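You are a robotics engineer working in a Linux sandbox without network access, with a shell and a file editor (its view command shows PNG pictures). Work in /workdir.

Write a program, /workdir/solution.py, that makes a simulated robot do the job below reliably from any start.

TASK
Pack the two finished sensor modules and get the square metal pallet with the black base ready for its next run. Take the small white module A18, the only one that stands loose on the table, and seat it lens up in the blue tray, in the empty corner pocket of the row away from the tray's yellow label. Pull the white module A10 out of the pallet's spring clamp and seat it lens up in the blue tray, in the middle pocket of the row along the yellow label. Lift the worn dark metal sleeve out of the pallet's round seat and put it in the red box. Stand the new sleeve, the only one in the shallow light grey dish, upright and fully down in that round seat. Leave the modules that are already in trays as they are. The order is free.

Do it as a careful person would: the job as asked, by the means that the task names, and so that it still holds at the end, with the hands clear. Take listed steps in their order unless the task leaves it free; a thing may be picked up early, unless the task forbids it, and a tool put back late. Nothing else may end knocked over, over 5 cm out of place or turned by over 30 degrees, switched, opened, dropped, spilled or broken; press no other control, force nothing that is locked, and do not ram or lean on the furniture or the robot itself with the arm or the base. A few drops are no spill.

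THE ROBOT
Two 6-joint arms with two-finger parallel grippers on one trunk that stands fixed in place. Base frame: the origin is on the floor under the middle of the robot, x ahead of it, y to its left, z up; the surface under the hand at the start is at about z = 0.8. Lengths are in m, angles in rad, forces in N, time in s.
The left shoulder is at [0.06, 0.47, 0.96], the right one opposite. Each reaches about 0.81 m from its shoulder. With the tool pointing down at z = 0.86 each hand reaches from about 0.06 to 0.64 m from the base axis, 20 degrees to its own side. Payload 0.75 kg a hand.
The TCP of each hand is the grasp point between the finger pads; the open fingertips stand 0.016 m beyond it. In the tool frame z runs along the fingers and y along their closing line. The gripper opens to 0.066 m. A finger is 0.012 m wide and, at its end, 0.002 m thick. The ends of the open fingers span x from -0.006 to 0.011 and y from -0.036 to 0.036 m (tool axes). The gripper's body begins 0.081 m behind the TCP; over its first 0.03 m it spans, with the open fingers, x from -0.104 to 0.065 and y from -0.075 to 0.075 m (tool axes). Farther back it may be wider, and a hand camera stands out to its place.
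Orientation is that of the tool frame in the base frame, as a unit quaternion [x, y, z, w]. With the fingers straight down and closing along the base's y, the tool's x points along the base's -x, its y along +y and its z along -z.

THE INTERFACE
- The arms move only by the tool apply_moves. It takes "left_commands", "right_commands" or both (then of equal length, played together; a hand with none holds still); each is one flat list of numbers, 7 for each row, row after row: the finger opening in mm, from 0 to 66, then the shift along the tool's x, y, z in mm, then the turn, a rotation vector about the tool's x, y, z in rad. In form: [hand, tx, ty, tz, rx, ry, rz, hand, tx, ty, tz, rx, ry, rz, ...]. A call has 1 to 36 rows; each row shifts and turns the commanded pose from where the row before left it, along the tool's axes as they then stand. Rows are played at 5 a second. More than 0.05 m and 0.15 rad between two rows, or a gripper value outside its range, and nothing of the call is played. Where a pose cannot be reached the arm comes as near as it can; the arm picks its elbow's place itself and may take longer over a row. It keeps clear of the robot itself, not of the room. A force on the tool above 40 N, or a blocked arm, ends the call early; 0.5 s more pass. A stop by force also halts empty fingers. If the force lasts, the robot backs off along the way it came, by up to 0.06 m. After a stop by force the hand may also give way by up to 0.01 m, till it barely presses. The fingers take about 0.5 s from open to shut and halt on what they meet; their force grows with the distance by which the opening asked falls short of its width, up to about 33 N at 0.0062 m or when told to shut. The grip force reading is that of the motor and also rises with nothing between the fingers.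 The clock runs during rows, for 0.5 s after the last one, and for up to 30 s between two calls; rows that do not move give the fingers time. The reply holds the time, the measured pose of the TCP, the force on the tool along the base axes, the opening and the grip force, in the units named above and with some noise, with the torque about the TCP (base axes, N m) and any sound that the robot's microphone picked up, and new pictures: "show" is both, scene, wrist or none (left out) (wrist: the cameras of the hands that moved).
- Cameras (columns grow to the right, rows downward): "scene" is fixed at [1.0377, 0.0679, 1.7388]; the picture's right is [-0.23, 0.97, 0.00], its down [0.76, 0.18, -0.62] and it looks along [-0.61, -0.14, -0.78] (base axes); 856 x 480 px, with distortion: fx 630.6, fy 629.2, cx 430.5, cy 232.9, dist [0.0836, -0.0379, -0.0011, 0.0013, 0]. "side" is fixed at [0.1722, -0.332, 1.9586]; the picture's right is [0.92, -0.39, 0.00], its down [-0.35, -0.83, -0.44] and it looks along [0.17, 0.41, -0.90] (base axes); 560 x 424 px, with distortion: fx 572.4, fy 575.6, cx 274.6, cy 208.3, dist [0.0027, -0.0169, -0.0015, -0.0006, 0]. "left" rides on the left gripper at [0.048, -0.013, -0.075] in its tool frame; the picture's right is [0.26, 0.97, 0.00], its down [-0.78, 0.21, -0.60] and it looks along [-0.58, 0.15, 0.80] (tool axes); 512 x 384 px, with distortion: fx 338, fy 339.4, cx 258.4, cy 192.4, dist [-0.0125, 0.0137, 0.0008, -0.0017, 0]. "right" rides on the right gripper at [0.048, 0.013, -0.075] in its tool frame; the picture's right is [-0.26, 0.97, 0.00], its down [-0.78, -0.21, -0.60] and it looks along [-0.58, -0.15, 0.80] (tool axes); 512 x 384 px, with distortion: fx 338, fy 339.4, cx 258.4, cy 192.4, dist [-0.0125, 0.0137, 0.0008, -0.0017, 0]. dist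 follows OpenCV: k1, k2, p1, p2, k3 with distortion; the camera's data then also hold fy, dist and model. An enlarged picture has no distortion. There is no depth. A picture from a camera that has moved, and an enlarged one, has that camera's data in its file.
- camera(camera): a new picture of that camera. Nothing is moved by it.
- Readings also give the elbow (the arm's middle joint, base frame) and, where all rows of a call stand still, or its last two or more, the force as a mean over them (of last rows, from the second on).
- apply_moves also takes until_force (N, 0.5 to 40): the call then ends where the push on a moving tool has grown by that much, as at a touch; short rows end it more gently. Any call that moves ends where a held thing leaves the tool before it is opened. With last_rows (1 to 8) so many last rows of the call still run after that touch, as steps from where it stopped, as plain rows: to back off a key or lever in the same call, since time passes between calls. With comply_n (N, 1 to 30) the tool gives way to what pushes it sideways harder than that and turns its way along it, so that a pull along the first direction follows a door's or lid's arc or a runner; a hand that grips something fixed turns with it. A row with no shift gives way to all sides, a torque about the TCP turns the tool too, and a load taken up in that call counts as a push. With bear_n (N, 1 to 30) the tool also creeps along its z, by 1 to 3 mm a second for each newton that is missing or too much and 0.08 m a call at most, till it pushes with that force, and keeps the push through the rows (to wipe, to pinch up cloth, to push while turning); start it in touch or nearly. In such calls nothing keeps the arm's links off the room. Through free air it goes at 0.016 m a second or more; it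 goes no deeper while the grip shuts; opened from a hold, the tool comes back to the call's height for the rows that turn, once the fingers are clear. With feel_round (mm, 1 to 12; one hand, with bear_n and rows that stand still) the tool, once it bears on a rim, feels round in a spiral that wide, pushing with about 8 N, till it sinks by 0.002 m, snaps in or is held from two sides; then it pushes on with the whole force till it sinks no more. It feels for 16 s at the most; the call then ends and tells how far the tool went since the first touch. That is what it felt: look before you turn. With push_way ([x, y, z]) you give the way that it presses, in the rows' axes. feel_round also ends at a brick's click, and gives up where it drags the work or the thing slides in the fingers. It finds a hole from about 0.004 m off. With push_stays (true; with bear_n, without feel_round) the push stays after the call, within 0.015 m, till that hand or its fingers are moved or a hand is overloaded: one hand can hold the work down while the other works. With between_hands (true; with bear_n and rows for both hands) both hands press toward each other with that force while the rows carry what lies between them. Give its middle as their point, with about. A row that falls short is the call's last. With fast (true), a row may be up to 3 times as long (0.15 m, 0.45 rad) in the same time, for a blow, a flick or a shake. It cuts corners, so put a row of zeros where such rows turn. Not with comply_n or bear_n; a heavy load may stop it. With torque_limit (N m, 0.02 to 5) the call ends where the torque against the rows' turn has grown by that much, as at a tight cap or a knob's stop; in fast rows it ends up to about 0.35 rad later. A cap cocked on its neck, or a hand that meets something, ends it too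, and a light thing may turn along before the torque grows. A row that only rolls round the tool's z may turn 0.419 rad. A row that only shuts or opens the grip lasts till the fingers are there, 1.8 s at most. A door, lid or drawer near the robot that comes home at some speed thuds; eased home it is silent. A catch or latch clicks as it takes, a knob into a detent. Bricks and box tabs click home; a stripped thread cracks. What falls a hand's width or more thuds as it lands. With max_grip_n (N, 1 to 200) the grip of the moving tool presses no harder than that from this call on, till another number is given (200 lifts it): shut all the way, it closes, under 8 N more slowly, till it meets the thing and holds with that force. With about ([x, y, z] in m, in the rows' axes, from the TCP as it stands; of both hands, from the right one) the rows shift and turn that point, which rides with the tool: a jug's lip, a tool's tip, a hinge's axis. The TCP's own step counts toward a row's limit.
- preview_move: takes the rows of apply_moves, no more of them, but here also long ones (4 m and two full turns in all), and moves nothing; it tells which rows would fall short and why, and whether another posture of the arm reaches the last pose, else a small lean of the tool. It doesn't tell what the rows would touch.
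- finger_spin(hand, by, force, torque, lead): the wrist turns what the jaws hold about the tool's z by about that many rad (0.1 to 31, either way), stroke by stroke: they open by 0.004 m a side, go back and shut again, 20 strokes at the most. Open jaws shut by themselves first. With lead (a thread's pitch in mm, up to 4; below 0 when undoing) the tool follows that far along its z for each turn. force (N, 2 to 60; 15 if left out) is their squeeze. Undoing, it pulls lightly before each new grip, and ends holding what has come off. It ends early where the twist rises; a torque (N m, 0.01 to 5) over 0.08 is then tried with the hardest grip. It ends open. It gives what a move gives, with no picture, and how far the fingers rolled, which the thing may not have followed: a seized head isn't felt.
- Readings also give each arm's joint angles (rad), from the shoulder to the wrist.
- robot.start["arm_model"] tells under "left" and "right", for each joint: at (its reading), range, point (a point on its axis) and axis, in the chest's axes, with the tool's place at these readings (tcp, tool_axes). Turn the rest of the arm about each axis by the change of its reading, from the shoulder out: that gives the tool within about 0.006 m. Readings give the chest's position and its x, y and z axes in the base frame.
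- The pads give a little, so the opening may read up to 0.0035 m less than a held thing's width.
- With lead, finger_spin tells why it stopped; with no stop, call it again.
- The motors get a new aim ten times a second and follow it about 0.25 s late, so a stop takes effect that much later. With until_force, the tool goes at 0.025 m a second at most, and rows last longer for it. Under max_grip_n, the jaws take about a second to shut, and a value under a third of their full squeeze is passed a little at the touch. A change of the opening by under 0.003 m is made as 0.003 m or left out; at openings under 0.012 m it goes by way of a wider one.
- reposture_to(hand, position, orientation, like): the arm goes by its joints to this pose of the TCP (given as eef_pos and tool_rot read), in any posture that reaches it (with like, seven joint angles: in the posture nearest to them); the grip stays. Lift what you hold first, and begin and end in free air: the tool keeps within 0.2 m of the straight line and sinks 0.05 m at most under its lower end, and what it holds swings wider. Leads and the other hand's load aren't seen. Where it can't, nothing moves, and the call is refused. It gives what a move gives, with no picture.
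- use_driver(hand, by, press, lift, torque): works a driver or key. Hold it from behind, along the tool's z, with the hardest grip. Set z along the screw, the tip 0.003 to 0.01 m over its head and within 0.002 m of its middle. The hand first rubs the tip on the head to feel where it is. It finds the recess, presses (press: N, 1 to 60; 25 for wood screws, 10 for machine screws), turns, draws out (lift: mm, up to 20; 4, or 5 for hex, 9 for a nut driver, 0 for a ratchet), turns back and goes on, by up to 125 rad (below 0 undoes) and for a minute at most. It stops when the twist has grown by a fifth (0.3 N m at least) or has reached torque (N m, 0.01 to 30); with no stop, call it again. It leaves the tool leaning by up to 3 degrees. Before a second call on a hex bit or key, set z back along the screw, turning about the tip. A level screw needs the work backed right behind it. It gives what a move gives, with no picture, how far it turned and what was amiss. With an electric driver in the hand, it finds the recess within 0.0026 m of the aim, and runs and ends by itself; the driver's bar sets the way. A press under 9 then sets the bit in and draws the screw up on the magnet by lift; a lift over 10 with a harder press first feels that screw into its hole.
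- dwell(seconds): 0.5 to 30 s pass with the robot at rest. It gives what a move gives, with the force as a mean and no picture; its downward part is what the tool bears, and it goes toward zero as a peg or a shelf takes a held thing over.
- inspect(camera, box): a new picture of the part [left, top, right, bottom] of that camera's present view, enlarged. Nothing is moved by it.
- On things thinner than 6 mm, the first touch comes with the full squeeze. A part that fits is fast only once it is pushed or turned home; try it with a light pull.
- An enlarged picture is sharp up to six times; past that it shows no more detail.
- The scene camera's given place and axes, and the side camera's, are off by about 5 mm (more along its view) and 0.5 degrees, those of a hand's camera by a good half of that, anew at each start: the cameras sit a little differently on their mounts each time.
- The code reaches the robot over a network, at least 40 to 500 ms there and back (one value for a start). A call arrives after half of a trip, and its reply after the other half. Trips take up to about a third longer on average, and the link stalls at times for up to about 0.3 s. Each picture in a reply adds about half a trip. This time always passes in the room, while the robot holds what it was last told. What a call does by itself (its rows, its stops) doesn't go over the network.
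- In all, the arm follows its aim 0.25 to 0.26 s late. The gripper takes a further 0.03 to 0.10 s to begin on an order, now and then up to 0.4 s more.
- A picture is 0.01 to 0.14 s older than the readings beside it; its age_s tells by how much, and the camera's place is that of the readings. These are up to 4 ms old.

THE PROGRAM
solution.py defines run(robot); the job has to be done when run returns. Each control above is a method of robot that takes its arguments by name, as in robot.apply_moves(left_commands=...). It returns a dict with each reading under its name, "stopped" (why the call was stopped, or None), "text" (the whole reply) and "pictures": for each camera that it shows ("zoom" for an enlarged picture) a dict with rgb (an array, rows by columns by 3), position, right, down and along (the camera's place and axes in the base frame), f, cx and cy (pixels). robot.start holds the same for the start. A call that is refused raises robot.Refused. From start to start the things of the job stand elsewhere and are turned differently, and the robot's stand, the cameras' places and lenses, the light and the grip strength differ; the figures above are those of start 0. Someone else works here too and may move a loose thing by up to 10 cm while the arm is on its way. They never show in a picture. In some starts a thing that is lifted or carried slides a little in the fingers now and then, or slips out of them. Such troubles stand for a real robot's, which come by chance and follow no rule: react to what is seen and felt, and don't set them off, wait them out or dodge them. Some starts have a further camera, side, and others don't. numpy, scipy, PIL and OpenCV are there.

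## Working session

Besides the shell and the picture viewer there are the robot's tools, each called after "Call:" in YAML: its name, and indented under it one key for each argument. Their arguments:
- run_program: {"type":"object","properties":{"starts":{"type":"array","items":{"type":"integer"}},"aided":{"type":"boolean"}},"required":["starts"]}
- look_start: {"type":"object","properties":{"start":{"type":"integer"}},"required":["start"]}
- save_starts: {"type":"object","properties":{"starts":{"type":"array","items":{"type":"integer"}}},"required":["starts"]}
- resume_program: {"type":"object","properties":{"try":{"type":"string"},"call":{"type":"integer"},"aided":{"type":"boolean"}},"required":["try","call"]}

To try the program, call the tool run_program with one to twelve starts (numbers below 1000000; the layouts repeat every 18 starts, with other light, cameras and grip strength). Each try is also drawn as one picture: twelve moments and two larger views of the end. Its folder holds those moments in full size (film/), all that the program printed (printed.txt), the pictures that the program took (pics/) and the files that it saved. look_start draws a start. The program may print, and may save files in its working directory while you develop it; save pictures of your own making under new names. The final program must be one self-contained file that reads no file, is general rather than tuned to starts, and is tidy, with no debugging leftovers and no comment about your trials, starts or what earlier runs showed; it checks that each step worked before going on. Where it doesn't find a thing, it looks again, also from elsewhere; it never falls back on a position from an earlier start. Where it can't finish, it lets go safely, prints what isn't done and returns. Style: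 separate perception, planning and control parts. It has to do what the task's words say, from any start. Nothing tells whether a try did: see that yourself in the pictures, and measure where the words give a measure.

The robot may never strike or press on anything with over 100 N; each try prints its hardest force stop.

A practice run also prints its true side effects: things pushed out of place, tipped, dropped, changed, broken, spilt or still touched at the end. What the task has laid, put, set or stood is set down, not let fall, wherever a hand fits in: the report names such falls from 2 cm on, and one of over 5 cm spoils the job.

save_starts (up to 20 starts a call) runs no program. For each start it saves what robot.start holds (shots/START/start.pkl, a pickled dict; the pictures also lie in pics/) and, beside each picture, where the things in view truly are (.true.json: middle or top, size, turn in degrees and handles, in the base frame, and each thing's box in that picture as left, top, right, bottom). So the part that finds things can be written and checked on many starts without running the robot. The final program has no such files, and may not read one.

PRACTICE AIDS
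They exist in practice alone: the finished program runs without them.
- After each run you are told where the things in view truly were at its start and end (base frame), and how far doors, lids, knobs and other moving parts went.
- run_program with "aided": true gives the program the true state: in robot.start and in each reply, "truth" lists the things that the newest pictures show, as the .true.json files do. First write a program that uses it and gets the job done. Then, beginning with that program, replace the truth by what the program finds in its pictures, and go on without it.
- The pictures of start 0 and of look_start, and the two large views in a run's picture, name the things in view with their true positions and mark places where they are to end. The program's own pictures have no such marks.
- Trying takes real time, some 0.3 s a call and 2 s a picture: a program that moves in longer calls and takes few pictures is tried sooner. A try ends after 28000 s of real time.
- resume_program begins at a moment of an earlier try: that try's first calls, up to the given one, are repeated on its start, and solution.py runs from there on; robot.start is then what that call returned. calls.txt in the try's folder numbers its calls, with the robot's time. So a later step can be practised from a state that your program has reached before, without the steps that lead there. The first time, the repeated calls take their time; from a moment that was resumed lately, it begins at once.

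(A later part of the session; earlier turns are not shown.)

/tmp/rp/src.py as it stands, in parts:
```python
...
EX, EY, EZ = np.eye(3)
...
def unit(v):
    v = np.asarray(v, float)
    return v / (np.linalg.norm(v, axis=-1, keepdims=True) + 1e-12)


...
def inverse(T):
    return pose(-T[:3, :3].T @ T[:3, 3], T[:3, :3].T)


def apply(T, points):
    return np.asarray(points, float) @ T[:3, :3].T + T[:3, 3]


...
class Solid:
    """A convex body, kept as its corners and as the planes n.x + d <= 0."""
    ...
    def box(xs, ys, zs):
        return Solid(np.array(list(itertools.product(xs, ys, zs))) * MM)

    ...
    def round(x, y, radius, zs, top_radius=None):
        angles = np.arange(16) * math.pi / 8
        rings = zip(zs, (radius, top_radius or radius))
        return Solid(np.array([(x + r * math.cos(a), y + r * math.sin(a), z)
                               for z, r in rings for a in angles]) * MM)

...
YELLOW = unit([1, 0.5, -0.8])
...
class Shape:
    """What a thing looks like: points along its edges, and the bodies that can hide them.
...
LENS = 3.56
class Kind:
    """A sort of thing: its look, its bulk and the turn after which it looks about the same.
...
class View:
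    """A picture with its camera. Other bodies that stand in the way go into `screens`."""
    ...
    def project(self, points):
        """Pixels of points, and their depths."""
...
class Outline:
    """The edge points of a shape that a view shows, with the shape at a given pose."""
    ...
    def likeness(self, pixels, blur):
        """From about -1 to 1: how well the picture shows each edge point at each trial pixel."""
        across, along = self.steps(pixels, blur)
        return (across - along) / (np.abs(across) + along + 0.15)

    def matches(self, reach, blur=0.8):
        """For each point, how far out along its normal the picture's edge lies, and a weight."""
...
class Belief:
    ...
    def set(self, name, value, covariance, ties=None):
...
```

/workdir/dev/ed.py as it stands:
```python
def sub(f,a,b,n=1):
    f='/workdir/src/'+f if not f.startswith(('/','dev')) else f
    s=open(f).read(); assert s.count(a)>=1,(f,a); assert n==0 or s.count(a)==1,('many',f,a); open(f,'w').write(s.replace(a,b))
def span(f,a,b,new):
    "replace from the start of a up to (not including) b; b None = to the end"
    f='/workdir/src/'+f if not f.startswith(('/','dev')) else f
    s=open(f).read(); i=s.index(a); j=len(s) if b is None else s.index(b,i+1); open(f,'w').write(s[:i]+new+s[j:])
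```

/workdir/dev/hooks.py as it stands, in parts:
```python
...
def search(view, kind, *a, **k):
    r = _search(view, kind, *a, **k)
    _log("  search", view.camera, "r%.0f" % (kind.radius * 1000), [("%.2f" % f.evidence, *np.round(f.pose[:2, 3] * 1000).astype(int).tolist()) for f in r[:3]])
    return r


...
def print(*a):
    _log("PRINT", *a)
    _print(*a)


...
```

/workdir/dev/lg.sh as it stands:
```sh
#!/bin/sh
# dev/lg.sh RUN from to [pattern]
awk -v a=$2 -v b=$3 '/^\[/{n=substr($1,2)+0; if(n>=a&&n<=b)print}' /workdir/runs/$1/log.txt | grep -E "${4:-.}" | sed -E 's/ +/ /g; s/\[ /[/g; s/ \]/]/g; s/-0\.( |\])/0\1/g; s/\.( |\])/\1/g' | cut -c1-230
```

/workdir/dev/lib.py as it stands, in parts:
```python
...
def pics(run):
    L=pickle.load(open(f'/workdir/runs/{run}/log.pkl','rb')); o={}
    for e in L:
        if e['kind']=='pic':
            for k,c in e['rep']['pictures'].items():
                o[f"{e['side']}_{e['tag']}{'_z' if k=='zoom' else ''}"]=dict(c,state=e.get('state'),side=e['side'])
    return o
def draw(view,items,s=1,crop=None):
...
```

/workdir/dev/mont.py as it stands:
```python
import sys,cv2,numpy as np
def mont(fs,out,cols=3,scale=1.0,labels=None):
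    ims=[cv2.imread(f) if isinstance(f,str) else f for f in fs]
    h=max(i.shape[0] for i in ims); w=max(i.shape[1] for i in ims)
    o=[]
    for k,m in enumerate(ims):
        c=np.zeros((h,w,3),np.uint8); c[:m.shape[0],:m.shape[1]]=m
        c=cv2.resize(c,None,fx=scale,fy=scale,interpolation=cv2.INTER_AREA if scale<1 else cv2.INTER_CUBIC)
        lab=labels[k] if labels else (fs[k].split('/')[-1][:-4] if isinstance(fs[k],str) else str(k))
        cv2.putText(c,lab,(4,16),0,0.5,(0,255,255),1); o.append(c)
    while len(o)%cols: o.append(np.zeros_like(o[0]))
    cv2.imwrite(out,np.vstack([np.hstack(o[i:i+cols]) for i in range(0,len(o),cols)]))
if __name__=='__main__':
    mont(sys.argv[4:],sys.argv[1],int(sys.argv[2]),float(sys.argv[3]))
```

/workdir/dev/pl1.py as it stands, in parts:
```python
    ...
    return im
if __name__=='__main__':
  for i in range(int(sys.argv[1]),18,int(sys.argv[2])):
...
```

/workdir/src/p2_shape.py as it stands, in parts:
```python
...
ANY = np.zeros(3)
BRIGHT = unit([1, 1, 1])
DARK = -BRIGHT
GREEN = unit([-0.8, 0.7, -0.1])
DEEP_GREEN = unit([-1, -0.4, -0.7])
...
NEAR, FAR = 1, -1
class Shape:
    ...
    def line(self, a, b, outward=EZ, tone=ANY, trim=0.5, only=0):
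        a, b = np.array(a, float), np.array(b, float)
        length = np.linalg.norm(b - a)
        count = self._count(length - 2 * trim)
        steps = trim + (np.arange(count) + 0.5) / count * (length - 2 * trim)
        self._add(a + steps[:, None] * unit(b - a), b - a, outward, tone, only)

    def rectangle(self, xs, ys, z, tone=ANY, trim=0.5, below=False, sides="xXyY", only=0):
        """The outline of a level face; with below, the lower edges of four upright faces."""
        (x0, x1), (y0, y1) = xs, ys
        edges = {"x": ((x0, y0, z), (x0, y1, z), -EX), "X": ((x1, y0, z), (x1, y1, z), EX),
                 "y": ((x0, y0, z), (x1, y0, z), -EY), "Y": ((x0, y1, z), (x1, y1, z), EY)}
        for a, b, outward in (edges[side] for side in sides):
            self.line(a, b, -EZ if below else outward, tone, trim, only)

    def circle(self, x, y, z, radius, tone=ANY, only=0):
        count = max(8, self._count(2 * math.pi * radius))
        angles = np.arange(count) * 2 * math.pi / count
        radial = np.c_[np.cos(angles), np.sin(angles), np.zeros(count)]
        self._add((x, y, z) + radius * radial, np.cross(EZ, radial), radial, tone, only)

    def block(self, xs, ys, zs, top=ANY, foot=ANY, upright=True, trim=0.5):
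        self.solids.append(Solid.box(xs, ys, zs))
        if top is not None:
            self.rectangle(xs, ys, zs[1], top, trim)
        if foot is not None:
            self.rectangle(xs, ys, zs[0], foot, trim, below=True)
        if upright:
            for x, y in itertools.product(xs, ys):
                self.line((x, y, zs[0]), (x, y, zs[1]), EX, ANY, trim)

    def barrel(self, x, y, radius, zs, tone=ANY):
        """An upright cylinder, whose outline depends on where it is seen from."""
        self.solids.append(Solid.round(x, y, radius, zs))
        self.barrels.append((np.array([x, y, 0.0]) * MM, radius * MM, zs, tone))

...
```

```bash
cd /workdir; dev/lg.sh 014_start19 30 71 "PLAN|HOLD|held|STEER|PRINT|LETGO|PUT|TRUTH" | cut -c1-150; echo; dev/lg.sh 014_start22 30 94 "PLAN|HOLD|held|PRINT|LETGO|PUT|TRUTH" | cut -c1-150
```

```text
[31] STEER 1 miss [0.6 0.5 -0.5]
[32] STEER 1 miss [0.5 -0.7 -1.3]
[35] STEER 3 miss [1.4 -0.5 0.5]
[36] HOLD A10 n 178 mid [4.3 -0.1 13.3] axis [15 0.2 -55.3]
[37] held A10 still 0.47 slid 0.47 [0 -0.2 0.2 -0.4 0.1 0] true [-13 196 103] tilt 0
[37] PLAN A10 left w 33 tilt 15 to tray [294.2 -63.5 805] yaw 90
[39] held A10 still 0.45 slid 0.49 [0 -0.5 -2.3 -0.8 0 -0.2] true [0 14 53] tilt 0
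[39] held A10 still 0.45 slid 0.49 [0 -0.5 -2.3 -0.8 0 -0.2] true [0 14 53] tilt 0
[40] held A10 still 0.53 slid 0.58 [-0.1 -0.5 -2.5 -0.9 0.2 -0.2] true [0 1 28] tilt 1
[40] STEER 1 miss [0.1 1.4 0.9]
[41] held A10 still 0.51 slid 0.58 [-0.1 -0.4 -2.7 -1.1 0.1 -0.2] true [1 1 18] tilt 0
[42] held A10 still 0.47 slid 0.57 [-0.1 -0.4 -2.7 -1 0.3 -0.2] true [1 -1 17] tilt 0
[43] held A10 still 0.52 slid 0.58 [-0.1 -0.4 -2.7 -1.1 0.1 -0.1] true [-1 1 15] tilt 1
[44] held A10 still 0.52 slid 0.58 [-0.1 -0.4 -2.7 -1 0.3 -0.1] true [0 1 16] tilt 0
[45] held A10 still 0.54 slid 0.58 [-0.1 -0.4 -2.5 -0.7 0.3 -0.2] true [-1 -1 18] tilt 1
[46] held A10 still 0.55 slid 0.59 [-0.1 -0.4 -2.6 -0.9 0.2 -0.1] true [0 0 18] tilt 0
[46] STEER 6 miss [-0.6 0.3 -0.2]
[47] held A10 still 0.51 slid 0.60 [-0.1 -0.4 -2.7 -0.9 0.3 -0.1] true [1 -1 14] tilt 0
[48] held A10 still 0.54 slid 0.59 [-0.1 -0.3 -2.6 -0.8 0 0] true [1 -2 14] tilt 0
[49] held A10 still 0.51 slid 0.58 [-0.1 -0.3 -2.6 -0.8 0.1 -0.1] true [1 0 20] tilt 0
[50] held A10 still 0.53 slid 0.59 [-0.1 -0.3 -2.7 -0.7 0.1 0] true [0 1 17] tilt 1
[51] held A10 still 0.52 slid 0.59 [-0.1 -0.3 -2.6 -0.8 0.3 0] true [0 0 16] tilt 1
[51] STEER 3 miss [0.1 -0.2 -1.3]
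[52] held A10 still 0.54 slid 0.60 [-0.1 -0.3 -2.5 -0.7 0.1 -0.1] true [1 0 14] tilt 0
[53] held A10 still 0.53 slid 0.60 [-0.1 -0.3 -2.5 -0.7 0.1 -0.1] true [1 -1 14] tilt 0
[54] held A10 still 0.54 slid 0.58 [-0.1 -0.3 -2.6 -0.7 0.2 0] true [0 0 15] tilt 1
[55] held A10 still 0.54 slid 0.58 [-0.1 -0.3 -2.6 -0.7 0.1 0] true [-1 1 16] tilt 1
[56] held A10 still 0.54 slid 0.59 [-0.1 -0.3 -2.6 -0.7 0.2 0] true [0 1 19] tilt 1
[56] STEER 3 miss [0.2 0.2 0.7]
[57] held A10 still 0.48 slid 0.59 [-0.1 -0.3 -2.7 -0.9 0.1 0] true [1 0 14] tilt 0
[58] held A10 still 0.52 slid 0.58 [-0.1 -0.3 -2.6 -0.7 0.1 0] true [1 -1 14] tilt 0
[59] held A10 still 0.53 slid 0.58 [-0.1 -0.3 -2.6 -0.7 0.1 0] true [1 -1 19] tilt 0
[60] held A10 still 0.53 slid 0.57 [-0.1 -0.3 -2.6 -0.7 0.1 0] true [0 -1 18] tilt 0
[61] held A10 still 0.54 slid 0.57 [-0.1 -0.3 -2.5 -0.6 0.2 0] true [0 0 19] tilt 0
[61] STEER 3 miss [-0.3 -0.5 1.7]
[62] held A10 still 0.51 slid 0.58 [-0.1 -0.3 -2.6 -0.9 0 0] true [1 -1 14] tilt 0
[63] held A10 still 0.53 slid 0.59 [-0.1 -0.3 -2.5 -0.6 0.1 0] true [2 -1 14] tilt 0
[63] PRINT A10 does not go down into its place
[64] PLAN A10 left w 33 tilt 15 to tray [294.2 -63.4 804.9] yaw 89
[65] held A10 still 0.25 slid 0.46 [0 0 -3.4 1.4 0 -0.2] SLID true [-1 12 48] tilt 3
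[65] held A10 still 0.46 slid 0.46 [0 0 -0.1 -0.1 0 -0.1] true [-1 12 48] tilt 3
[66] held A10 still 0.56 slid 0.56 [0 0 -0.5 -0.2 -0.1 -0.1] true [1 0 27] tilt 2
[66] STEER 1 miss [1.1 0.2 -1.8]
[67] held A10 still 0.56 slid 0.56 [0 0 -0.6 -0.4 -0.1 -0.1] true [0 1 18] tilt 2
[68] held A10 still 0.55 slid 0.55 [-0.1 0 -0.5 -0.4 0 -0.1] true [1 -1 20] tilt 2
[69] held A10 still 0.55 slid 0.55 [-0.1 0 -0.6 -0.3 0 -0.1] true [0 0 18] tilt 2
[69] STEER 3 miss [0.1 0.6 -1.3]
[70] held A10 still 0.55 slid 0.55 [-0.1 0 -0.7 -0.4 0 -0.1] true [1 0 14] tilt 2
[71] LETGO A10 settled 0.57 askew 0.57 [0 0.1 -1 -0.7 0 -0.1] [-0.1 -0.2 -1.1 -1.7 0.4 -0.1] true [0 0 14] tilt 0

[30] LETGO worn settled 0.48 askew 0.53 [-0.2 -0.9 0.6 0.6 -0.4 0] [-0.3 -0.7 -0.6 1.4 1.1 0.1] true [-4 -1 -2] tilt 0
[31] PUT worn [0.2 3.2 -0.1 0.3 -0.3 -0.1] true [-4 -1 -2] tilt 0 play [-0.2 -16.1 -4.4 0.6 -3.5 0.3 2.1 15.3 4.8 1.5 3.6 3.2 -30.7 18.4] err [-0.6 -0
[31] PLAN A10 left w 34 tilt -20 to tray [298.7 -59.1 804.8] yaw -90
[37] HOLD A10 n 209 mid [1.7 0 13.5] axis [-19.3 0.1 -53.9]
[38] held A10 still 0.51 slid 0.52 [-0.1 0.4 -0.3 0.3 0 0] true [-14 197 99] tilt 0
[38] PLAN A10 left w 33 tilt -20 to tray [298.7 -59.5 804.8] yaw -90
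[39] held A10 still 0.43 slid 0.48 [-0.1 0.1 -1.8 -0.3 0.2 -0.2] true [-7 0 46] tilt 1
[39] held A10 still 0.43 slid 0.48 [-0.1 0.1 -1.8 -0.3 0.2 -0.2] true [-7 0 46] tilt 1
[40] held A10 still 0.48 slid 0.51 [-0.1 0.1 -1.7 -0.4 0.2 -0.2] true [0 -1 28] tilt 0
[41] held A10 still 0.49 slid 0.52 [0 -0.3 -1.6 -0.8 0.2 -0.3] true [1 1 17] tilt 1
[42] held A10 still 0.49 slid 0.51 [0 -0.4 -1.5 -0.8 0.2 -0.3] true [1 1 17] tilt 1
[43] held A10 still 0.48 slid 0.50 [0 -0.5 -1.4 -0.8 0.2 -0.3] true [1 0 19] tilt 1
[44] held A10 still 0.46 slid 0.53 [-0.1 -0.3 -1.7 -0.8 0.2 -0.3] true [0 -1 14] tilt 0
[45] held A10 still 0.46 slid 0.53 [0 -0.3 -1.6 -0.8 0.2 -0.3] true [1 -1 14] tilt 0
[46] held A10 still 0.47 slid 0.51 [0 -0.2 -1.6 -0.6 0.2 -0.2] true [-1 1 14] tilt 1
[47] held A10 still 0.48 slid 0.51 [-0.1 -0.3 -1.6 -0.7 0.2 -0.3] true [-1 0 17] tilt 1
[48] held A10 still 0.47 slid 0.52 [0 -0.3 -1.6 -0.8 0.2 -0.3] true [0 0 15] tilt 0
[49] held A10 still 0.48 slid 0.53 [0 -0.2 -1.6 -0.5 0.2 -0.3] true [0 0 14] tilt 0
[50] held A10 still 0.45 slid 0.51 [-0.1 -0.2 -1.6 -0.6 0.3 -0.3] true [-1 0 15] tilt 1
[51] held A10 still 0.48 slid 0.50 [0 -0.3 -1.5 -0.5 0.2 -0.2] true [-1 -1 20] tilt 0
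[52] held A10 still 0.49 slid 0.51 [0 -0.2 -1.5 -0.4 0.2 -0.2] true [-2 -1 19] tilt 0
[53] held A10 still 0.50 slid 0.51 [0 -0.4 -1.4 -0.6 0.2 -0.2] true [-2 -1 19] tilt 0
[54] held A10 still 0.49 slid 0.50 [0 -0.2 -1.5 -0.5 0.2 -0.2] true [-2 -1 19] tilt 0
[55] held A10 still 0.49 slid 0.50 [0 -0.4 -1.4 -0.6 0.3 -0.2] true [-1 -1 19] tilt 0
[56] held A10 still 0.45 slid 0.51 [-0.1 -0.1 -1.7 -0.5 0.2 -0.3] true [0 -1 14] tilt 0
[57] held A10 still 0.46 slid 0.51 [-0.1 -0.1 -1.7 -0.5 0.2 -0.3] true [-1 -2 14] tilt 0
[58] held A10 still 0.47 slid 0.51 [-0.1 -0.3 -1.6 -0.6 0.3 -0.3] true [-1 1 15] tilt 1
[59] held A10 still 0.48 slid 0.51 [0 -0.4 -1.5 -0.6 0.3 -0.3] true [-1 0 17] tilt 0
[60] held A10 still 0.49 slid 0.51 [0 -0.3 -1.5 -0.6 0.3 -0.3] true [-1 -1 17] tilt 0
[61] held A10 still 0.44 slid 0.49 [-0.1 -0.2 -1.6 -0.4 0.3 -0.3] true [0 -1 14] tilt 0
[62] held A10 still 0.47 slid 0.52 [0 -0.2 -1.6 -0.5 0.2 -0.3] true [0 -1 14] tilt 0
[62] PRINT A10 does not go down into its place
[63] PLAN A10 left w 33 tilt -20 to tray [298.6 -58.4 805.1] yaw -91
[64] held A10 still 0.46 slid 0.49 [0 0 -1.5 -0.1 0.1 -0.2] true [-1 -2 53] tilt 0
[64] held A10 still 0.46 slid 0.49 [0 0 -1.5 -0.1 0.1 -0.2] true [-1 -2 53] tilt 0
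[65] held A10 still 0.48 slid 0.50 [0 0 -1.6 -0.1 0.2 -0.2] true [-1 -2 26] tilt 0
[66] held A10 still 0.50 slid 0.52 [0 -0.6 -1.3 -0.7 0.2 -0.3] true [0 -1 18] tilt 0
[67] held A10 still 0.49 slid 0.52 [0 -0.4 -1.4 -0.6 0.2 -0.3] true [-1 -2 18] tilt 0
[68] held A10 still 0.49 slid 0.51 [0 -0.4 -1.4 -0.5 0.3 -0.3] true [-1 -1 18] tilt 0
[69] held A10 still 0.48 slid 0.54 [0 -0.3 -1.5 -0.6 0.3 -0.3] true [0 0 14] tilt 0
[70] held A10 still 0.48 slid 0.54 [0 -0.2 -1.6 -0.5 0.2 -0.4] true [1 -1 14] tilt 0
[71] held A10 still 0.49 slid 0.52 [0 -0.3 -1.5 -0.5 0.3 -0.3] true [-1 0 16] tilt 0
[72] held A10 still 0.48 slid 0.52 [-0.1 -0.3 -1.5 -0.6 0.3 -0.3] true [-1 1 15] tilt 0
[73] held A10 still 0.50 slid 0.52 [0 -0.4 -1.4 -0.6 0.3 -0.3] true [-1 -1 18] tilt 0
[74] held A10 still 0.49 slid 0.54 [0 -0.4 -1.5 -0.7 0.3 -0.3] true [0 -1 15] tilt 0
[75] held A10 still 0.48 slid 0.54 [0 -0.4 -1.5 -0.7 0.2 -0.3] true [0 -1 14] tilt 0
[76] held A10 still 0.48 slid 0.50 [0 -0.4 -1.3 -0.6 0.3 -0.3] true [-1 0 19] tilt 0
[77] held A10 still 0.44 slid 0.50 [0 -0.2 -1.6 -0.5 0.3 -0.4] true [-1 0 14] tilt 0
[78] held A10 still 0.46 slid 0.51 [0 -0.1 -1.7 -0.4 0.3 -0.3] true [-1 0 14] tilt 0
[79] held A10 still 0.50 slid 0.52 [0 -0.5 -1.3 -0.7 0.3 -0.3] true [1 1 18] tilt 0
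[80] held A10 still 0.48 slid 0.53 [0 0.2 -1 3.2 0.3 -0.5] true [2 -1 17] tilt 5
[81] held A10 still 0.47 slid 0.51 [0 0.2 -0.9 3.2 0.3 -0.4] true [2 -1 17] tilt 4
[81] PRINT A10 does not go down into its place
[82] PLAN A10 left w 33 tilt -20 to tray [298.7 -58.1 805.1] yaw -92
[83] held A10 still 0.34 slid 0.46 [0 0.5 -1 3.8 0.3 -0.3] true [-1 0 53] tilt 4
[83] held A10 still 0.34 slid 0.46 [0 0.5 -1 3.8 0.3 -0.3] true [-1 0 53] tilt 4
[84] held A10 still 0.41 slid 0.48 [-0.1 0.5 -1.1 3.6 0.3 -0.4] true [-1 1 28] tilt 4
[85] held A10 still 0.45 slid 0.51 [0 0.4 -1.1 3.4 0.3 -0.5] true [-1 1 18] tilt 4
[86] held A10 still 0.45 slid 0.50 [0 0.3 -1 3.3 0.3 -0.4] true [0 0 21] tilt 4
[87] held A10 still 0.43 slid 0.53 [0 0.2 -1 3.2 0.3 -0.4] true [0 -1 14] tilt 4
[88] held A10 still 0.44 slid 0.54 [0 0.2 -1 3 0.3 -0.5] true [0 -1 14] tilt 4
[89] held A10 still 0.45 slid 0.50 [0 0.1 -0.8 2.9 0.3 -0.4] true [0 -1 21] tilt 4
[90] held A10 still 0.46 slid 0.50 [0 0.2 -1 3 0.3 -0.4] true [-2 1 19] tilt 4
[91] held A10 still 0.47 slid 0.51 [0 0.2 -1 3 0.3 -0.4] true [-2 0 19] tilt 4
[92] held A10 still 0.40 slid 0.50 [-0.1 0.4 -1.1 3.1 0.3 -0.4] true [-1 0 14] tilt 4
[93] held A10 still 0.48 slid 0.50 [-0.1 0.2 -1.1 1.1 0.3 -0.4] true [0 0 14] tilt 2
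[94] LETGO A10 settled 0.52 askew 0.51 [0 0.1 -1.2 -0.1 0.3 -0.5] [0 0.1 -1.2 -0.3 0.4 -0.4] true [0 0 14] tilt 0
```

```bash
cd /workdir; python3 - <<'E'
import re,glob,numpy as np
for d in sorted(glob.glob('/workdir/runs/01[234]_start*')):
    holds=[]
    for l in open(d+'/log.txt'):
        if 'HOLD' in l: holds.append([l.split()[2],int(l.split()[4]),[]])
        m=re.search(r'held (\S+) still (\S+) slid (\S+) \[(.*?)\] (SLID)?',l)
        if m: holds[-1][2].append((float(m.group(2)),float(m.group(3)),*[float(x) for x in m.group(4).split()],bool(m.group(5))))
    o=[]
    for n,c,v in holds:
        if not v: continue
        v=np.array(v); s=np.linalg.norm(v[:,2:5],axis=1); r=np.linalg.norm(v[:,5:8],axis=1)
        o.append('%s %.1f/%.1f %.0f/%.0f° d%.2f%s'%(n[:3],np.median(s),s.max(),np.median(r),r.max(),(v[:,1]-v[:,0]).max(),'*' if v[:,8].any() else ''))
    print(d[-11:].replace('start',''),' | '.join(o))
E
```

```text
/012_0 wor 1.0/1.6 4/6° d0.05 | A10 0.4/0.5 0/1° d0.01 | A18 0.7/1.2 1/1° d0.06 | new 0.4/4.2 1/5° d0.04
/012_1 wor 0.4/0.7 1/2° d0.03 | A10 0.3/0.4 1/1° d0.01 | A18 0.2/0.6 0/1° d0.00 | new 0.4/4.2 1/8° d0.11
/012_2 wor 0.2/0.4 1/1° d0.01 | A10 0.5/0.6 1/1° d0.01 | A18 0.4/0.6 0/2° d0.11 | new 2.3/5.1 5/10° d0.04
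/012_4 wor 1.2/1.3 1/2° d0.15* | wor 0.2/0.2 0/0° d0.01 | A10 0.1/0.2 0/0° d0.01 | A18 0.1/0.2 0/0° d0.00 | new 0.9/3.5 1/7° d0.10
/012_5 wor 0.6/0.9 0/3° d0.06 | A10 0.2/0.4 1/1° d0.02 | A18 0.1/0.2 0/0° d0.00 | A18 0.2/0.2 0/0° d0.00 | new 0.7/5.9 1/7° d0.10
/012_6 wor 0.2/1.4 0/3° d0.20* | A10 0.2/3.3 0/1° d0.21* | A18 0.2/0.3 0/0° d0.00 | new 0.3/4.7 1/8° d0.09
/012_7 wor 0.6/0.9 1/1° d0.05 | A10 0.5/0.8 1/2° d0.01 | new 0.6/0.9 1/2° d0.03
/012_8 wor 0.4/1.3 1/4° d-0.01 | A10 0.2/0.2 0/1° d0.01 | A18 0.7/1.0 1/1° d0.11 | new 0.6/2.1 1/5° d0.11
013_10 wor 0.2/0.6 0/2° d0.00 | A10 0.1/3.6 0/5° d0.58* | A18 0.1/0.4 0/0° d0.01
013_11 wor 0.2/1.2 0/0° d0.74* | A10 0.6/0.7 0/0° d0.00 | A18 0.1/2.7 0/1° d0.88* | new 1.0/1.9 1/5° d0.12
013_13 wor 0.2/0.5 0/1° d0.00 | A10 0.1/2.9 0/1° d0.21* | A18 0.5/4.5 1/3° d0.34* | new 0.7/4.2 1/6° d0.06
013_14 wor 1.0/1.3 2/3° d0.07 | A10 1.1/1.2 1/1° d0.01 | A18 0.5/0.6 1/1° d0.00 | A18 0.1/0.2 0/1° d0.00 | new 1.3/5.4 0/4° d0.21*
013_15 wor 3.2/3.5 8/8° d-0.01 | A10 0.4/0.4 0/0° d0.00 | A18 0.2/0.5 0/0° d0.01 | new 1.0/6.8 2/4° d0.11
013_16 wor 0.6/1.0 1/2° d0.01 | A10 0.7/2.2 1/9° d0.02 | A18 0.1/0.2 0/0° d0.01 | A18 0.2/0.4 0/0° d0.01 | new 0.2/4.7 1/6° d0.01
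013_17 wor 0.2/0.4 1/1° d0.01 | A10 0.1/0.2 0/0° d0.00 | A18 0.1/0.1 0/0° d0.01 | new 0.4/1.8 1/2° d0.01
/013_7 wor 1.1/1.2 1/1° d0.05 | A10 0.7/1.4 2/5° d0.27* | A18 0.2/0.2 0/0° d0.00 | new 0.3/7.4 1/4° d0.04
/013_8 wor 0.5/0.6 1/2° d0.00 | A10 0.6/0.7 1/1° d0.01 | A18 0.1/0.3 0/0° d0.00 | A18 0.3/0.3 0/0° d0.02 | new 1.1/3.0 2/6° d0.13
/013_9 wor 0.6/0.9 1/3° d0.03 | A10 0.1/1.8 1/7° d0.02 | A18 0.7/0.9 0/0° d0.00 | A18 0.4/1.1 0/2° d0.04 | new 0.5/5.7 1/7° d0.02
014_10 wor 0.6/0.7 1/2° d0.04 | A10 0.4/0.4 0/1° d0.01 | A18 2.3/2.4 0/0° d0.07 | A18 0.4/0.4 0/1° d0.02 | new 2.6/7.0 4/9° d0.06
014_13 wor 0.2/0.8 1/2° d0.01 | A10 0.6/0.6 1/1° d0.08 | A18 0.2/0.4 1/1° d0.03 | new 1.1/3.4 1/6° d0.07
014_18 wor 0.4/1.1 1/3° d0.01 | A10 0.2/0.2 0/0° d0.00 | A10 0.3/0.3 1/1° d0.02 | A18 0.4/0.5 0/1° d0.01 | new 0.2/5.5 0/5° d0.01
014_19 wor 0.6/1.2 1/5° d0.08 | A10 2.6/3.4 1/1° d0.21* | A18 1.2/1.2 1/2° d0.09 | new 0.8/4.0 1/7° d0.06
014_20 wor 0.6/1.5 2/5° d0.08 | A10 0.0/0.1 1/1° d0.00 | A18 0.1/0.1 0/0° d0.00 | A18 0.3/0.9 0/3° d0.02 | new 0.3/2.3 0/4° d0.05
014_21 wor 0.5/0.8 0/2° d0.02 | A10 0.1/0.2 0/0° d0.00 | A18 0.2/1.0 0/1° d0.06 | new 0.4/2.4 1/5° d0.12
014_22 wor 1.2/2.0 3/6° d0.19* | A10 1.5/1.8 1/4° d0.12 | A18 0.1/0.3 0/0° d0.01 | A18 0.2/2.9 0/2° d0.29* | new 1.8/4.8 3/11° d0.07
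014_23 wor 0.5/2.7 1/3° d0.45* | A10 0.4/0.5 0/1° d0.01 | A18 0.1/0.1 0/0° d0.00 | A18 0.2/0.3 1/1° d0.00 | new 2.9/6.3 3/6° d0.09
014_24 wor 1.0/2.8 1/8° d0.84* | A10 0.1/0.2 0/0° d0.01 | A18 0.1/0.2 0/0° d0.00 | new 1.2/4.8 2/10° d0.09
014_25 wor 2.0/3.4 3/9° d0.05 | wor 0.2/0.4 1/1° d0.01 | A10 0.1/0.2 0/0° d0.01 | A10 1.8/1.9 0/4° d0.19* | A18 2.0/2.1 1/1° d0.09 | new 0.3/6.0 1/3° d0.00
014_26 wor 0.3/0.4 0/2° d0.00 | A10 0.4/0.5 1/1° d0.01 | new 0.2/3.7 0/6° d0.04
/014_7 wor 0.2/1.5 0/1° d0.17* | A10 0.3/0.4 1/1° d0.00 | A10 0.1/0.1 0/1° d0.00 | A18 0.3/1.7 1/2° d0.46* | new 0.8/1.2 1/1° d0.06
```

```bash
cd /workdir; python3 - <<'E'
import re,glob,numpy as np
for name in ('new','worn'):
  for d in sorted(glob.glob('/workdir/runs/01[234]_start*')):
    o=[]
    for l in open(d+'/log.txt'):
        m=re.search(r'held (\S+) still (\S+) slid (\S+) \[(.*?)\] (SLID)? true \[(.*?)\] tilt (\d+)',l)
        if m and m.group(1)==name:
            v=[float(x) for x in m.group(4).split()]; t=[int(x) for x in m.group(6).split()]
            if (np.linalg.norm(v[:3])>1.3 or np.linalg.norm(v[3:])>4) and t[2]>20 and float(m.group(3))>float(m.group(2))+.0: o.append('%s z%d t%s: %.2f %.2f dz %.1f r %.0f%s'%(l.split()[0],t[2],m.group(7),float(m.group(2)),float(m.group(3)),v[2],np.linalg.norm(v[3:]),'*' if m.group(5) else ''))
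    if o: print(name,d[-11:].replace('start',''),' | '.join(dict.fromkeys(o)))
E
```

```text
new /012_5 [114] z21 t0: 0.45 0.51 dz 3.0 r 7
new 013_14 [98] z52 t0: 0.60 0.72 dz -1.3 r 0
new 013_15 [71] z27 t1: 0.62 0.73 dz -1.0 r 3
new 014_22 [146] z21 t1: 0.50 0.52 dz 1.6 r 11
worn /012_0 [21] z69 t1: 0.52 0.57 dz 0.7 r 6
worn /012_6 [27] z36 t0: 0.43 0.63 dz -1.2 r 3*
worn 014_19 [22] z73 t2: 0.45 0.52 dz 0.6 r 5
worn 014_20 [24] z71 t1: 0.53 0.61 dz 0.5 r 5
worn 014_22 [23] z73 t1: 0.32 0.51 dz 0.5 r 6*
worn 014_23 [27] z36 t1: 0.05 0.50 dz -2.4 r 3*
worn 014_24 [22] z73 t3: 0.20 0.56 dz 0.9 r 8* | [23] z35 t5: -0.28 0.56 dz -2.6 r 2*
worn 014_25 [24] z35 t0: 0.52 0.57 dz -2.0 r 3
worn /014_7 [25] z35 t1: 0.45 0.62 dz -1.5 r 1*
```

```bash
cd /workdir/dev; cat > ms.py <<'E'
from lib import *
def collect(names=('A18','A10')):
    out=[]
    for f in sorted(glob.glob('/workdir/runs/01[2-9]_start*/obs.pkl')):
        O=[o for o in pickle.load(open(f,'rb')) if o[1] in names and o[5]>=.2 and o[6] is not None]
        if not O: continue
        R=pickle.load(open(f.replace('obs','rec'),'rb'))
        for n,name,cam,P,rel,sc,scr in O:
            c=list(R[n][2]['pictures'].values())[0]
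            eye=inverse(rel)[:3,3]; el=math.degrees(math.asin(unit(eye-.01*EZ)[2]))
            out.append(dict(tag=f[-22:-8]+f':{n}',cam=cam,pic=c,P=P,T=P@rel,el=el,sc=sc,scr=scr,dist=np.linalg.norm(eye)))
    return out
def view_of(o):
    v=View(dict(o['pic'],rgb=cv2.imdecode(o['pic']['rgb'],1))); v.pose=o['P']; v.screens=[Solid(np.zeros((1,3)),p) for p in o['scr']]; return v
def groups(build):
    "shape + group id per row"
    ids=[];old=Shape._add
    def add(s,*e):
        n=len(s.rows); old(s,*e); ids.extend([len(set(ids))]*(len(s.rows)-n))
    Shape._add=add; k=build(); Shape._add=old
    return k,np.array(ids)
def table(build,obs,bins=((0,22),(22,35),(35,50),(50,90))):
    k,ids=groups(build); sh=k.shape; key={r[:6].tobytes():i for r,i in zip(sh.rows,ids)}; G=ids.max()+1
    S=np.zeros((G+1,len(bins),3))
    for o in obs:
        v=view_of(o); ol=Outline(v,sh,o['T'],most=2000); lk=ol.likeness(ol.pixels[:,None],1.)[:,0]; off,w=ol.matches(1.5)
        b=next(i for i,(a,c) in enumerate(bins) if o['el']<c)
        for r,l,f,ww,dp in zip(ol.rows,lk,off,w,ol.depth): S[key.get(r[:6].tobytes(),G),b]+=(l,1,f*ww*dp/v.focal[0]*1000)
    for g in range(G+1):
        r=sh.rows[ids==g]
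        print('%2d'%g,'%-34s'%(str((r[:,:3].mean(axis=0)*1000).round(1))+' %+d'%r[0,12] if g<G else 'barrels'),'  '.join('%5.2f %+.2f %5d'%(s[0]/s[1],s[2]/s[1],s[1]) if s[1]>20 else ' '*17 for s in S[g]))
    print('all',(S[...,0].sum(axis=0)/S[...,1].sum(axis=0)).round(2))
if __name__=='__main__':
    A=collect(); el=np.array([o['el'] for o in A]); print(np.histogram(el,[0,15,22,35,50,90]))
    rng=np.random.default_rng(0); sel=[]
    for a,b in ((0,22),(22,35),(35,50),(50,90)):
        i=np.flatnonzero((el>=a)&(el<b)); sel+=[A[j] for j in rng.permutation(i)[:50]]
    pickle.dump(sel,open('/tmp/msel.pkl','wb')); table(module_kind,sel)
E
python3 ms.py
```

```text
(array([  0,  22,  72,  76, 307]), array([ 0, 15, 22, 35, 50, 90]))
 0 [-17.   -0.    0.3] +0                                 0.45 -0.11   172   0.40 -0.17   394   0.47 -0.13   105
 1 [17.  -0.   0.3] +0                 0.48 -0.18   378   0.48 -0.20   486   0.47 -0.14   113   0.39 +0.06    42
 2 [-0.  10.8  0.3] +0                                    0.55 -0.05    99   0.48 -0.08   231   0.44 -0.06    74
 3 [-16.3  -0.    3.4] +0              0.77 +0.08    55   0.75 +0.22   237   0.83 +0.15   378   0.83 +0.08    90
 4 [16.3 -0.   3.4] +0                 0.76 +0.20   324   0.81 +0.19   479   0.73 +0.11   188   0.83 -0.01    46
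 5 [ -0.  -10.9   3.4] +0             -0.10 -0.10   214   0.07 -0.12   454   0.25 +0.00   615   0.00 -0.17    88
 6 [-16.4  -0.   11. ] -1             -0.43 -0.09   237  -0.44 +0.04   346   0.26 +0.02   144   0.54 +0.04   424
 7 [ -0.  -10.2  11. ] -1             -0.06 +0.01    86   0.22 -0.00   155  -0.04 -0.01   239   0.57 +0.01   452
 8 [-0.  10.2 11. ] -1                 0.03 +0.03   355   0.35 +0.05   823   0.43 +0.07   835   0.38 +0.00   766
 9 [-16.2  -0.   10.9] +1              0.62 -0.01    48   0.46 +0.04   224   0.62 +0.05   367   0.69 +0.02   176
10 [-0.  -9.9 10.9] +1                 0.60 +0.04   196   0.54 +0.09   560   0.62 +0.06   724   0.65 +0.06   463
11 [-0.   9.9 10.9] +1                                    0.51 +0.10    84   0.50 +0.18   297   0.65 +0.08   109
12 [-15.3  -4.8  12.1] +0              0.25 +0.02   131   0.56 -0.05   295   0.67 -0.03   319   0.75 -0.08   343
13 [-5.5 -4.8 12.1] +0                 0.13 +0.00    76   0.23 -0.02   266   0.50 -0.03   305   0.67 -0.05   328
14 [-10.4  -9.   12.1] +0              0.54 +0.06   109   0.65 +0.00   434   0.69 -0.02   413   0.72 -0.09   439
15 [-10.4  -0.6  12.1] +0              0.06 -0.09    77   0.39 -0.16   296   0.75 -0.10   369   0.76 -0.06   426
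16 [16.3  3.  12.7] +0                -0.00 +0.36   132   0.44 +0.28   246   0.41 +0.09   233   0.24 +0.05   279
17 [14.4 -1.2 12.7] +0                 0.39 +0.11    48   0.43 +0.17   109   0.41 +0.12   111   0.59 -0.09   129
18 [14.4  7.1 12.7] +0                 0.58 -0.08    57   0.42 -0.09   136   0.66 +0.06    72   0.75 -0.06   117
19 [ 3.6  0.  12.4] +1                 0.45 -0.05   371   0.60 -0.04   906   0.64 -0.04  1017   0.25 +0.09   622
20 [ 3.6  0.  15.5] -1                -0.18 -0.02   283   0.09 +0.02   529   0.27 +0.01   545   0.54 -0.10   689
21 [ 3.6 -0.  16.9] +1                 0.54 -0.11   316   0.58 -0.04   835   0.69 +0.03   954   0.62 -0.02   591
22 [ 3.6  0.  25.8] -1                 0.31 +0.06   295   0.31 +0.03   747   0.58 -0.02   766   0.50 -0.04   688
23 [ 3.6  0.  27. ] +0                 0.23 -0.07   433   0.33 +0.02  1119   0.46 +0.05  1200   0.44 +0.06  1152
24 barrels                             0.64 +0.02   232   0.45 -0.01   543   0.31 -0.01   663  -0.19 -0.04   275
all [0.29 0.41 0.52 0.51]
```

```bash
cd /workdir; python3 - <<'E'
import sys; sys.path.insert(0,'/workdir/dev')
from ed import *
sub('p2_shape.py','''    def block(self, xs, ys, zs, top=ANY''','''    def corners(self, x, y, zs, tone=ANY):
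        """The upright edges of a block about the z axis, where they are part of its outline."""
        for sx, sy in itertools.product((1, -1), repeat=2):
            for outward in (sx * EX, sy * EY):
                self.line((sx * x, sy * y, zs[0]), (sx * x, sy * y, zs[1]), outward, tone, 0, FAR)

    def block(self, xs, ys, zs, top=ANY''')
E
cd dev; cat > ms2.py <<'E'
from ms import *
sel=pickle.load(open('/tmp/msel.pkl','rb'))
def cand():
    s, lens = Shape(1.0), LENS
    s.solids += [Solid.box((-16.6, 16.6), (-10.6, 10.6), (0, 3.4)), Solid.box((-15.8, 15.8), (-9.6, 9.6), (3.4, 10.5)),
                 Solid.round(lens, 0, 8.2, (11, 14.5), 7.4), Solid.round(lens, 0, 6.9, (14.5, 16.7)), Solid.box((7.5, 13.5), (0.5, 5), (13, 25)),
                 Solid.box((-15.3, -5.5), (-9, -0.6), (11, 11.9)), Solid.box((12.7, 16), (-1, 7), (11, 12.4))]
    s.detail = 2.5
    s.rectangle((-17, 17), (-10.8, 10.8), 0.35, GREEN, below=True, sides="xXY")
    s.rectangle((-17, 17), (-10.8, 10.8), 0.35, ANY, below=True, sides="y")
    s.rectangle((-16.3, 16.3), (-10.9, 10.9), 3.25, -DEEP_GREEN, trim=2, below=True, sides="xXY")
    s.detail = 100
    s.rectangle((-16.45, 16.45), (-10.2, 10.2), 11.0, BRIGHT, trim=2, sides="xyY", only=FAR)
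    s.rectangle((-16.15, 16.15), (-9.9, 9.9), 10.9, BRIGHT, trim=2, sides="xyY", only=NEAR)
    s.rectangle((-15.33, -5.51), (-9.05, -0.59), 12.13, DEEP_GREEN)
    s.rectangle((12.5, 16.4), (-1.16, 7.08), 12.67, DARK, sides="XyY")
    s.circle(lens, 0, 12.44, 7.86, DARK, NEAR)
    s.circle(lens, 0, 15.49, 7.86, DARK, FAR)
    s.circle(lens, 0, 16.93, 7.38, DARK, NEAR)
    s.barrel(lens, 0, 4.82, (19, 26), DARK)
    s.circle(lens, 0, 25.79, 5.11, ANY, FAR)
    s.circle(lens, 0, 27, 3.83, DARK)
    s.corners(16.9,10.8,(0.3,3.2),DEEP_GREEN)
    s.corners(16.2,10.0,(4,10.5))
    return Kind(s, [Solid.box((-17, 17), (-11, 11), (0, 12))])
table(cand,sel)
ims=[]
for o in sorted(sel,key=lambda o:o['el']+100*max(o['dist']-.13,0))[:36:3]:
    v=view_of(o); im=draw(v,[(cand().shape,o['T'])],3); c=(v.project(apply(o['T'],(0,0,.013)))[0]*3).astype(int)
    ims.append(np.pad(im,((200,200),(200,200),(0,0)))[c[1]:c[1]+400,c[0]:c[0]+400])
mont(ims,'../v/a.png',4,1)
E
python3 ms2.py
```

```text
 0 [-17.   -0.    0.3] +0                                 0.45 -0.07   193   0.42 -0.14   402   0.48 -0.11   105
 1 [17.  -0.   0.3] +0                 0.51 -0.13   378   0.49 -0.16   507   0.43 -0.13   163   0.36 +0.09    43
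 2 [-0.  10.8  0.3] +0                                    0.41 +0.01   110   0.45 -0.04   238   0.45 -0.03    74
 3 [ -0.  -10.8   0.3] +0              0.28 +0.09   234   0.31 +0.16   501   0.21 +0.05   685   0.33 +0.18    99
 4 [-16.3  -0.    3.3] +0              0.77 -0.02    55   0.77 +0.12   237   0.83 +0.07   378   0.83 +0.03    90
 5 [16.3 -0.   3.3] +0                 0.78 +0.10   324   0.82 +0.09   477   0.74 +0.04   188   0.83 -0.06    45
 6 [-0.  10.9  3.3] +0                -0.63 +0.00    25   0.39 -0.06   111   0.45 -0.16   210   0.32 -0.20    87
 7 [-16.4  -0.   11. ] -1             -0.47 +0.01    47  -0.25 +0.08   228   0.26 +0.02   144   0.54 +0.04   424
 8 [ -0.  -10.2  11. ] -1              0.00 +0.02    79   0.37 -0.00   134  -0.02 -0.01   233   0.57 +0.01   452
 9 [-0.  10.2 11. ] -1                 0.04 +0.04   334   0.36 +0.05   814   0.46 +0.07   803   0.38 +0.00   766
10 [-16.2  -0.   10.9] +1              0.62 -0.01    48   0.46 +0.04   224   0.62 +0.05   367   0.69 +0.02   176
11 [-0.  -9.9 10.9] +1                 0.60 +0.04   196   0.54 +0.09   560   0.62 +0.06   724   0.65 +0.06   463
12 [-0.   9.9 10.9] +1                                    0.51 +0.10    84   0.50 +0.18   297   0.65 +0.08   109
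13 [-15.3  -4.8  12.1] +0              0.33 +0.05   115   0.56 -0.05   295   0.67 -0.03   319   0.75 -0.08   343
14 [-5.5 -4.8 12.1] +0                 0.13 +0.00    76   0.28 -0.02   247   0.52 -0.04   297   0.67 -0.05   328
15 [-10.4  -9.   12.1] +0              0.65 +0.07    94   0.65 +0.00   434   0.69 -0.02   413   0.72 -0.09   439
16 [-10.4  -0.6  12.1] +0              0.19 -0.10    68   0.45 -0.17   271   0.75 -0.10   369   0.76 -0.06   426
17 [16.4  3.  12.7] +0                 0.21 +0.36   126   0.52 +0.24   240   0.48 +0.02   231   0.23 +0.00   278
18 [14.4 -1.2 12.7] +0                 0.39 +0.11    48   0.47 +0.17   105   0.41 +0.12   109   0.59 -0.09   130
19 [14.4  7.1 12.7] +0                 0.57 -0.08    57   0.41 -0.10   116   0.65 +0.05    71   0.74 -0.06   117
20 [ 3.6  0.  12.4] +1                 0.45 -0.05   371   0.60 -0.04   906   0.64 -0.04  1017   0.25 +0.09   622
21 [ 3.6  0.  15.5] -1                -0.22 +0.02   112   0.14 -0.00   370   0.27 +0.01   539   0.54 -0.10   689
22 [ 3.6 -0.  16.9] +1                 0.54 -0.11   316   0.58 -0.04   835   0.69 +0.03   954   0.62 -0.02   591
23 [ 3.6  0.  25.8] -1                 0.31 +0.06   295   0.31 +0.03   747   0.58 -0.02   766   0.50 -0.04   688
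24 [ 3.6  0.  27. ] +0                 0.23 -0.07   433   0.33 +0.02  1119   0.46 +0.05  1200   0.44 +0.06  1152
25 [16.9 10.8  1.7] -1                                                                                          
26 [16.9 10.8  1.7] -1                 0.41 -0.11    48   0.49 -0.17    77   0.36 +0.00    30  -0.08 +0.05    30
27 [ 16.9 -10.8   1.7] -1                                                                                       
28 [ 16.9 -10.8   1.7] -1                                -0.45 +0.04    54   0.03 +0.04   102   0.25 -0.02    25
29 [-16.9  10.8   1.7] -1                                                                                       
30 [-16.9  10.8   1.7] -1                                 0.13 +0.00    58   0.41 -0.02   101                   
31 [-16.9 -10.8   1.7] -1                                                                                       
32 [-16.9 -10.8   1.7] -1             -0.41 +0.12    48  -0.03 +0.12    75  -0.01 +0.05    30                   
33 [16.2 10.   7.2] -1                                                                                          
34 [16.2 10.   7.2] -1                 0.22 -0.05   100   0.34 -0.08   188   0.27 -0.02   100   0.20 +0.00   100
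35 [ 16.2 -10.    7.2] -1                                                                                       
36 [ 16.2 -10.    7.2] -1              0.71 +0.04    30   0.52 +0.11   119   0.43 -0.04   217   0.30 -0.09    72
37 [-16.2  10.    7.2] -1                                                                                       
38 [-16.2  10.    7.2] -1              0.57 +0.07    32   0.50 +0.06   170   0.58 -0.15   249   0.22 -0.03   120
39 [-16.2 -10.    7.2] -1                                                                                       
40 [-16.2 -10.    7.2] -1              0.43 +0.10    96   0.38 -0.00   181   0.44 -0.04    72   0.53 -0.09    56
41 barrels                             0.64 +0.02   232   0.45 -0.01   543   0.31 -0.01   663  -0.19 -0.04   275
all [0.36 0.44 0.51 0.5 ]
```

View /workdir/v/a.png

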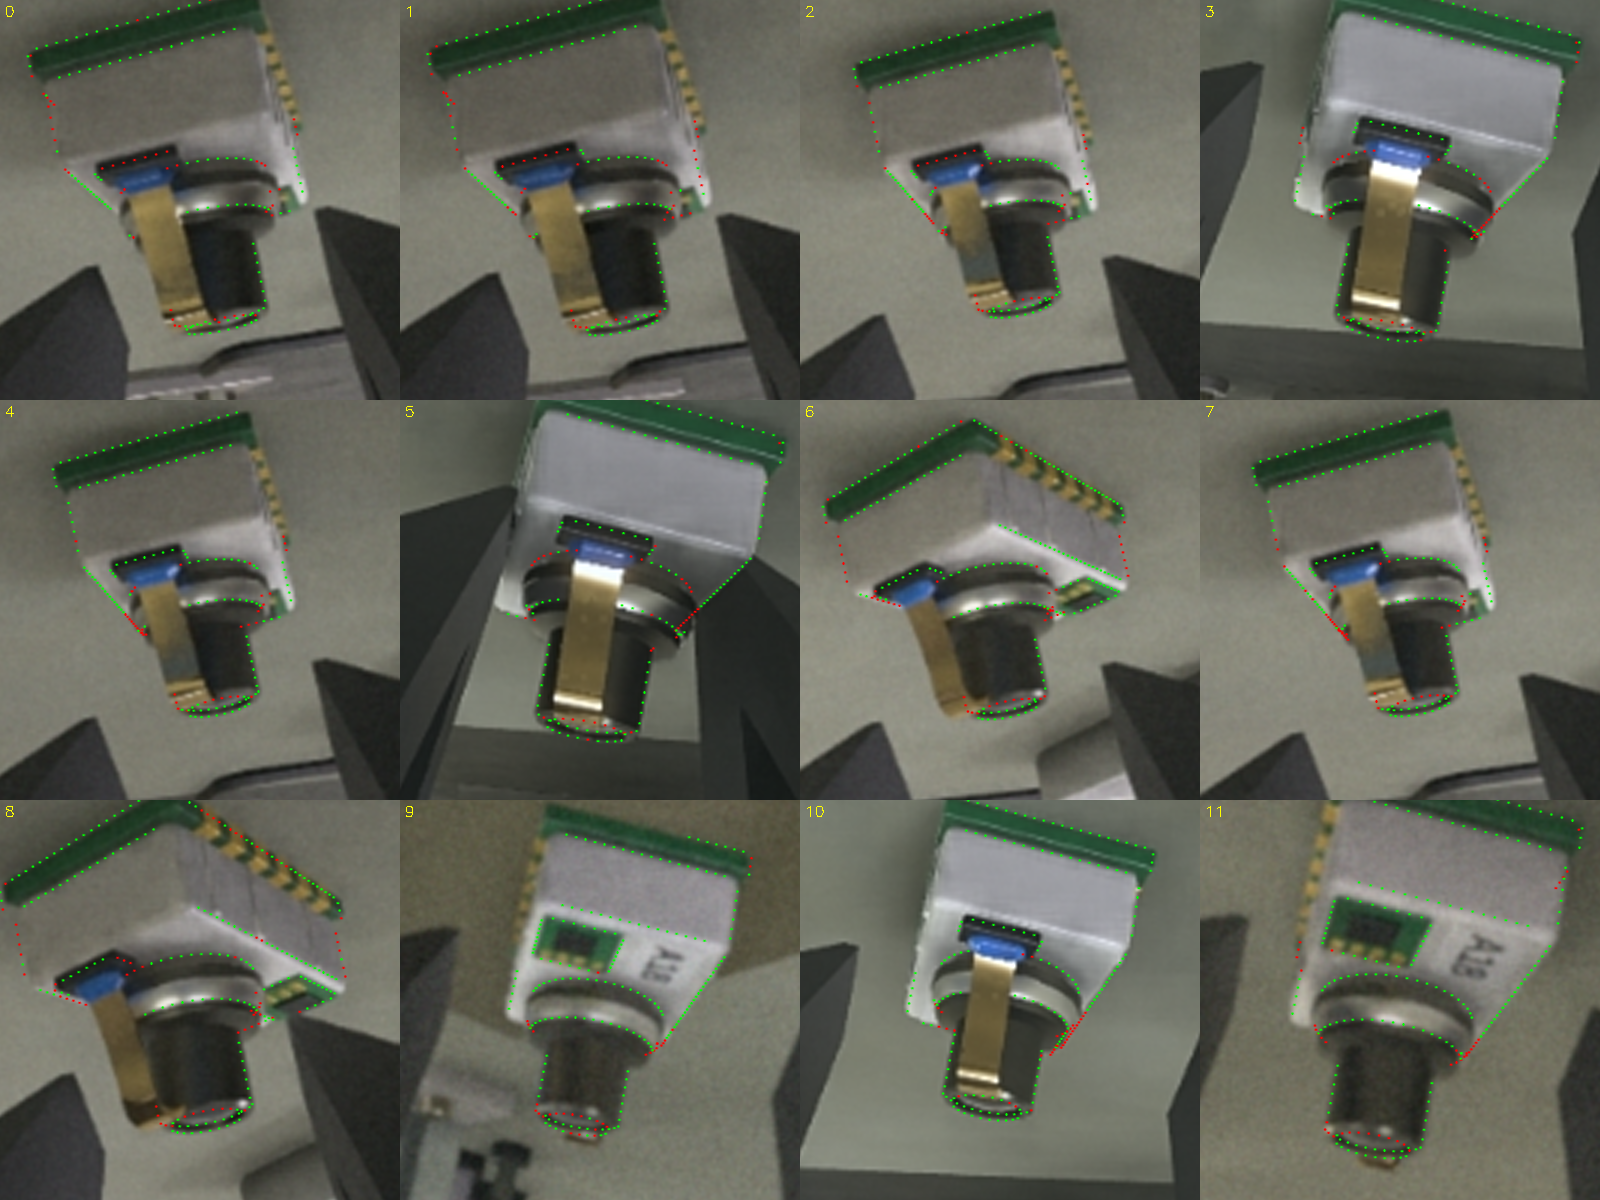

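```bash
cd /workdir/dev; cat > ms3.py <<'E'
from ms import *
from scipy.optimize import minimize
sel=[o for o in pickle.load(open('/tmp/msel.pkl','rb')) if o['dist']<.16][::2]
V=[view_of(o) for o in sel]; print(len(V))
def shape(p,tone):
    s=Shape(1.0); s.solids+=[Solid.round(LENS,0,4.8,(17,27)),Solid.round(LENS,0,8,(11,17))]
    x0,x1,y0,y1,w=p
    for sg in (1,-1): s.line((x0,y0+sg*w,16),(x1,y1+sg*w,24),sg*EY,tone,0)
    return s
def f(p,blur,tone=ANY):
    sh=shape(p,tone); t=[]
    for v,o in zip(V,sel):
        ol=Outline(v,sh,o['T'])
        if len(ol): t.extend(ol.likeness(ol.pixels[:,None],blur)[:,0])
    return -np.mean(t)
p=np.array([13.5,10,3,2,2.])
for blur in (2,1.):
    r=minimize(f,p,args=(blur,),method='Nelder-Mead',options=dict(initial_simplex=np.vstack([p,p+np.eye(5)*.5*blur]),maxfev=150)); p=r.x; print(p,r.fun)
print(f(p,1.,YELLOW),f(p,1.,unit([1,.6,-.2])))
E
python3 ms3.py
```

```text
61
[11.29  10.678  3.005  2.771  2.165] -0.3694424331188202
[11.322 10.716  2.886  2.604  1.953] -0.3856290876865387
0.017476428 0.014434186
```

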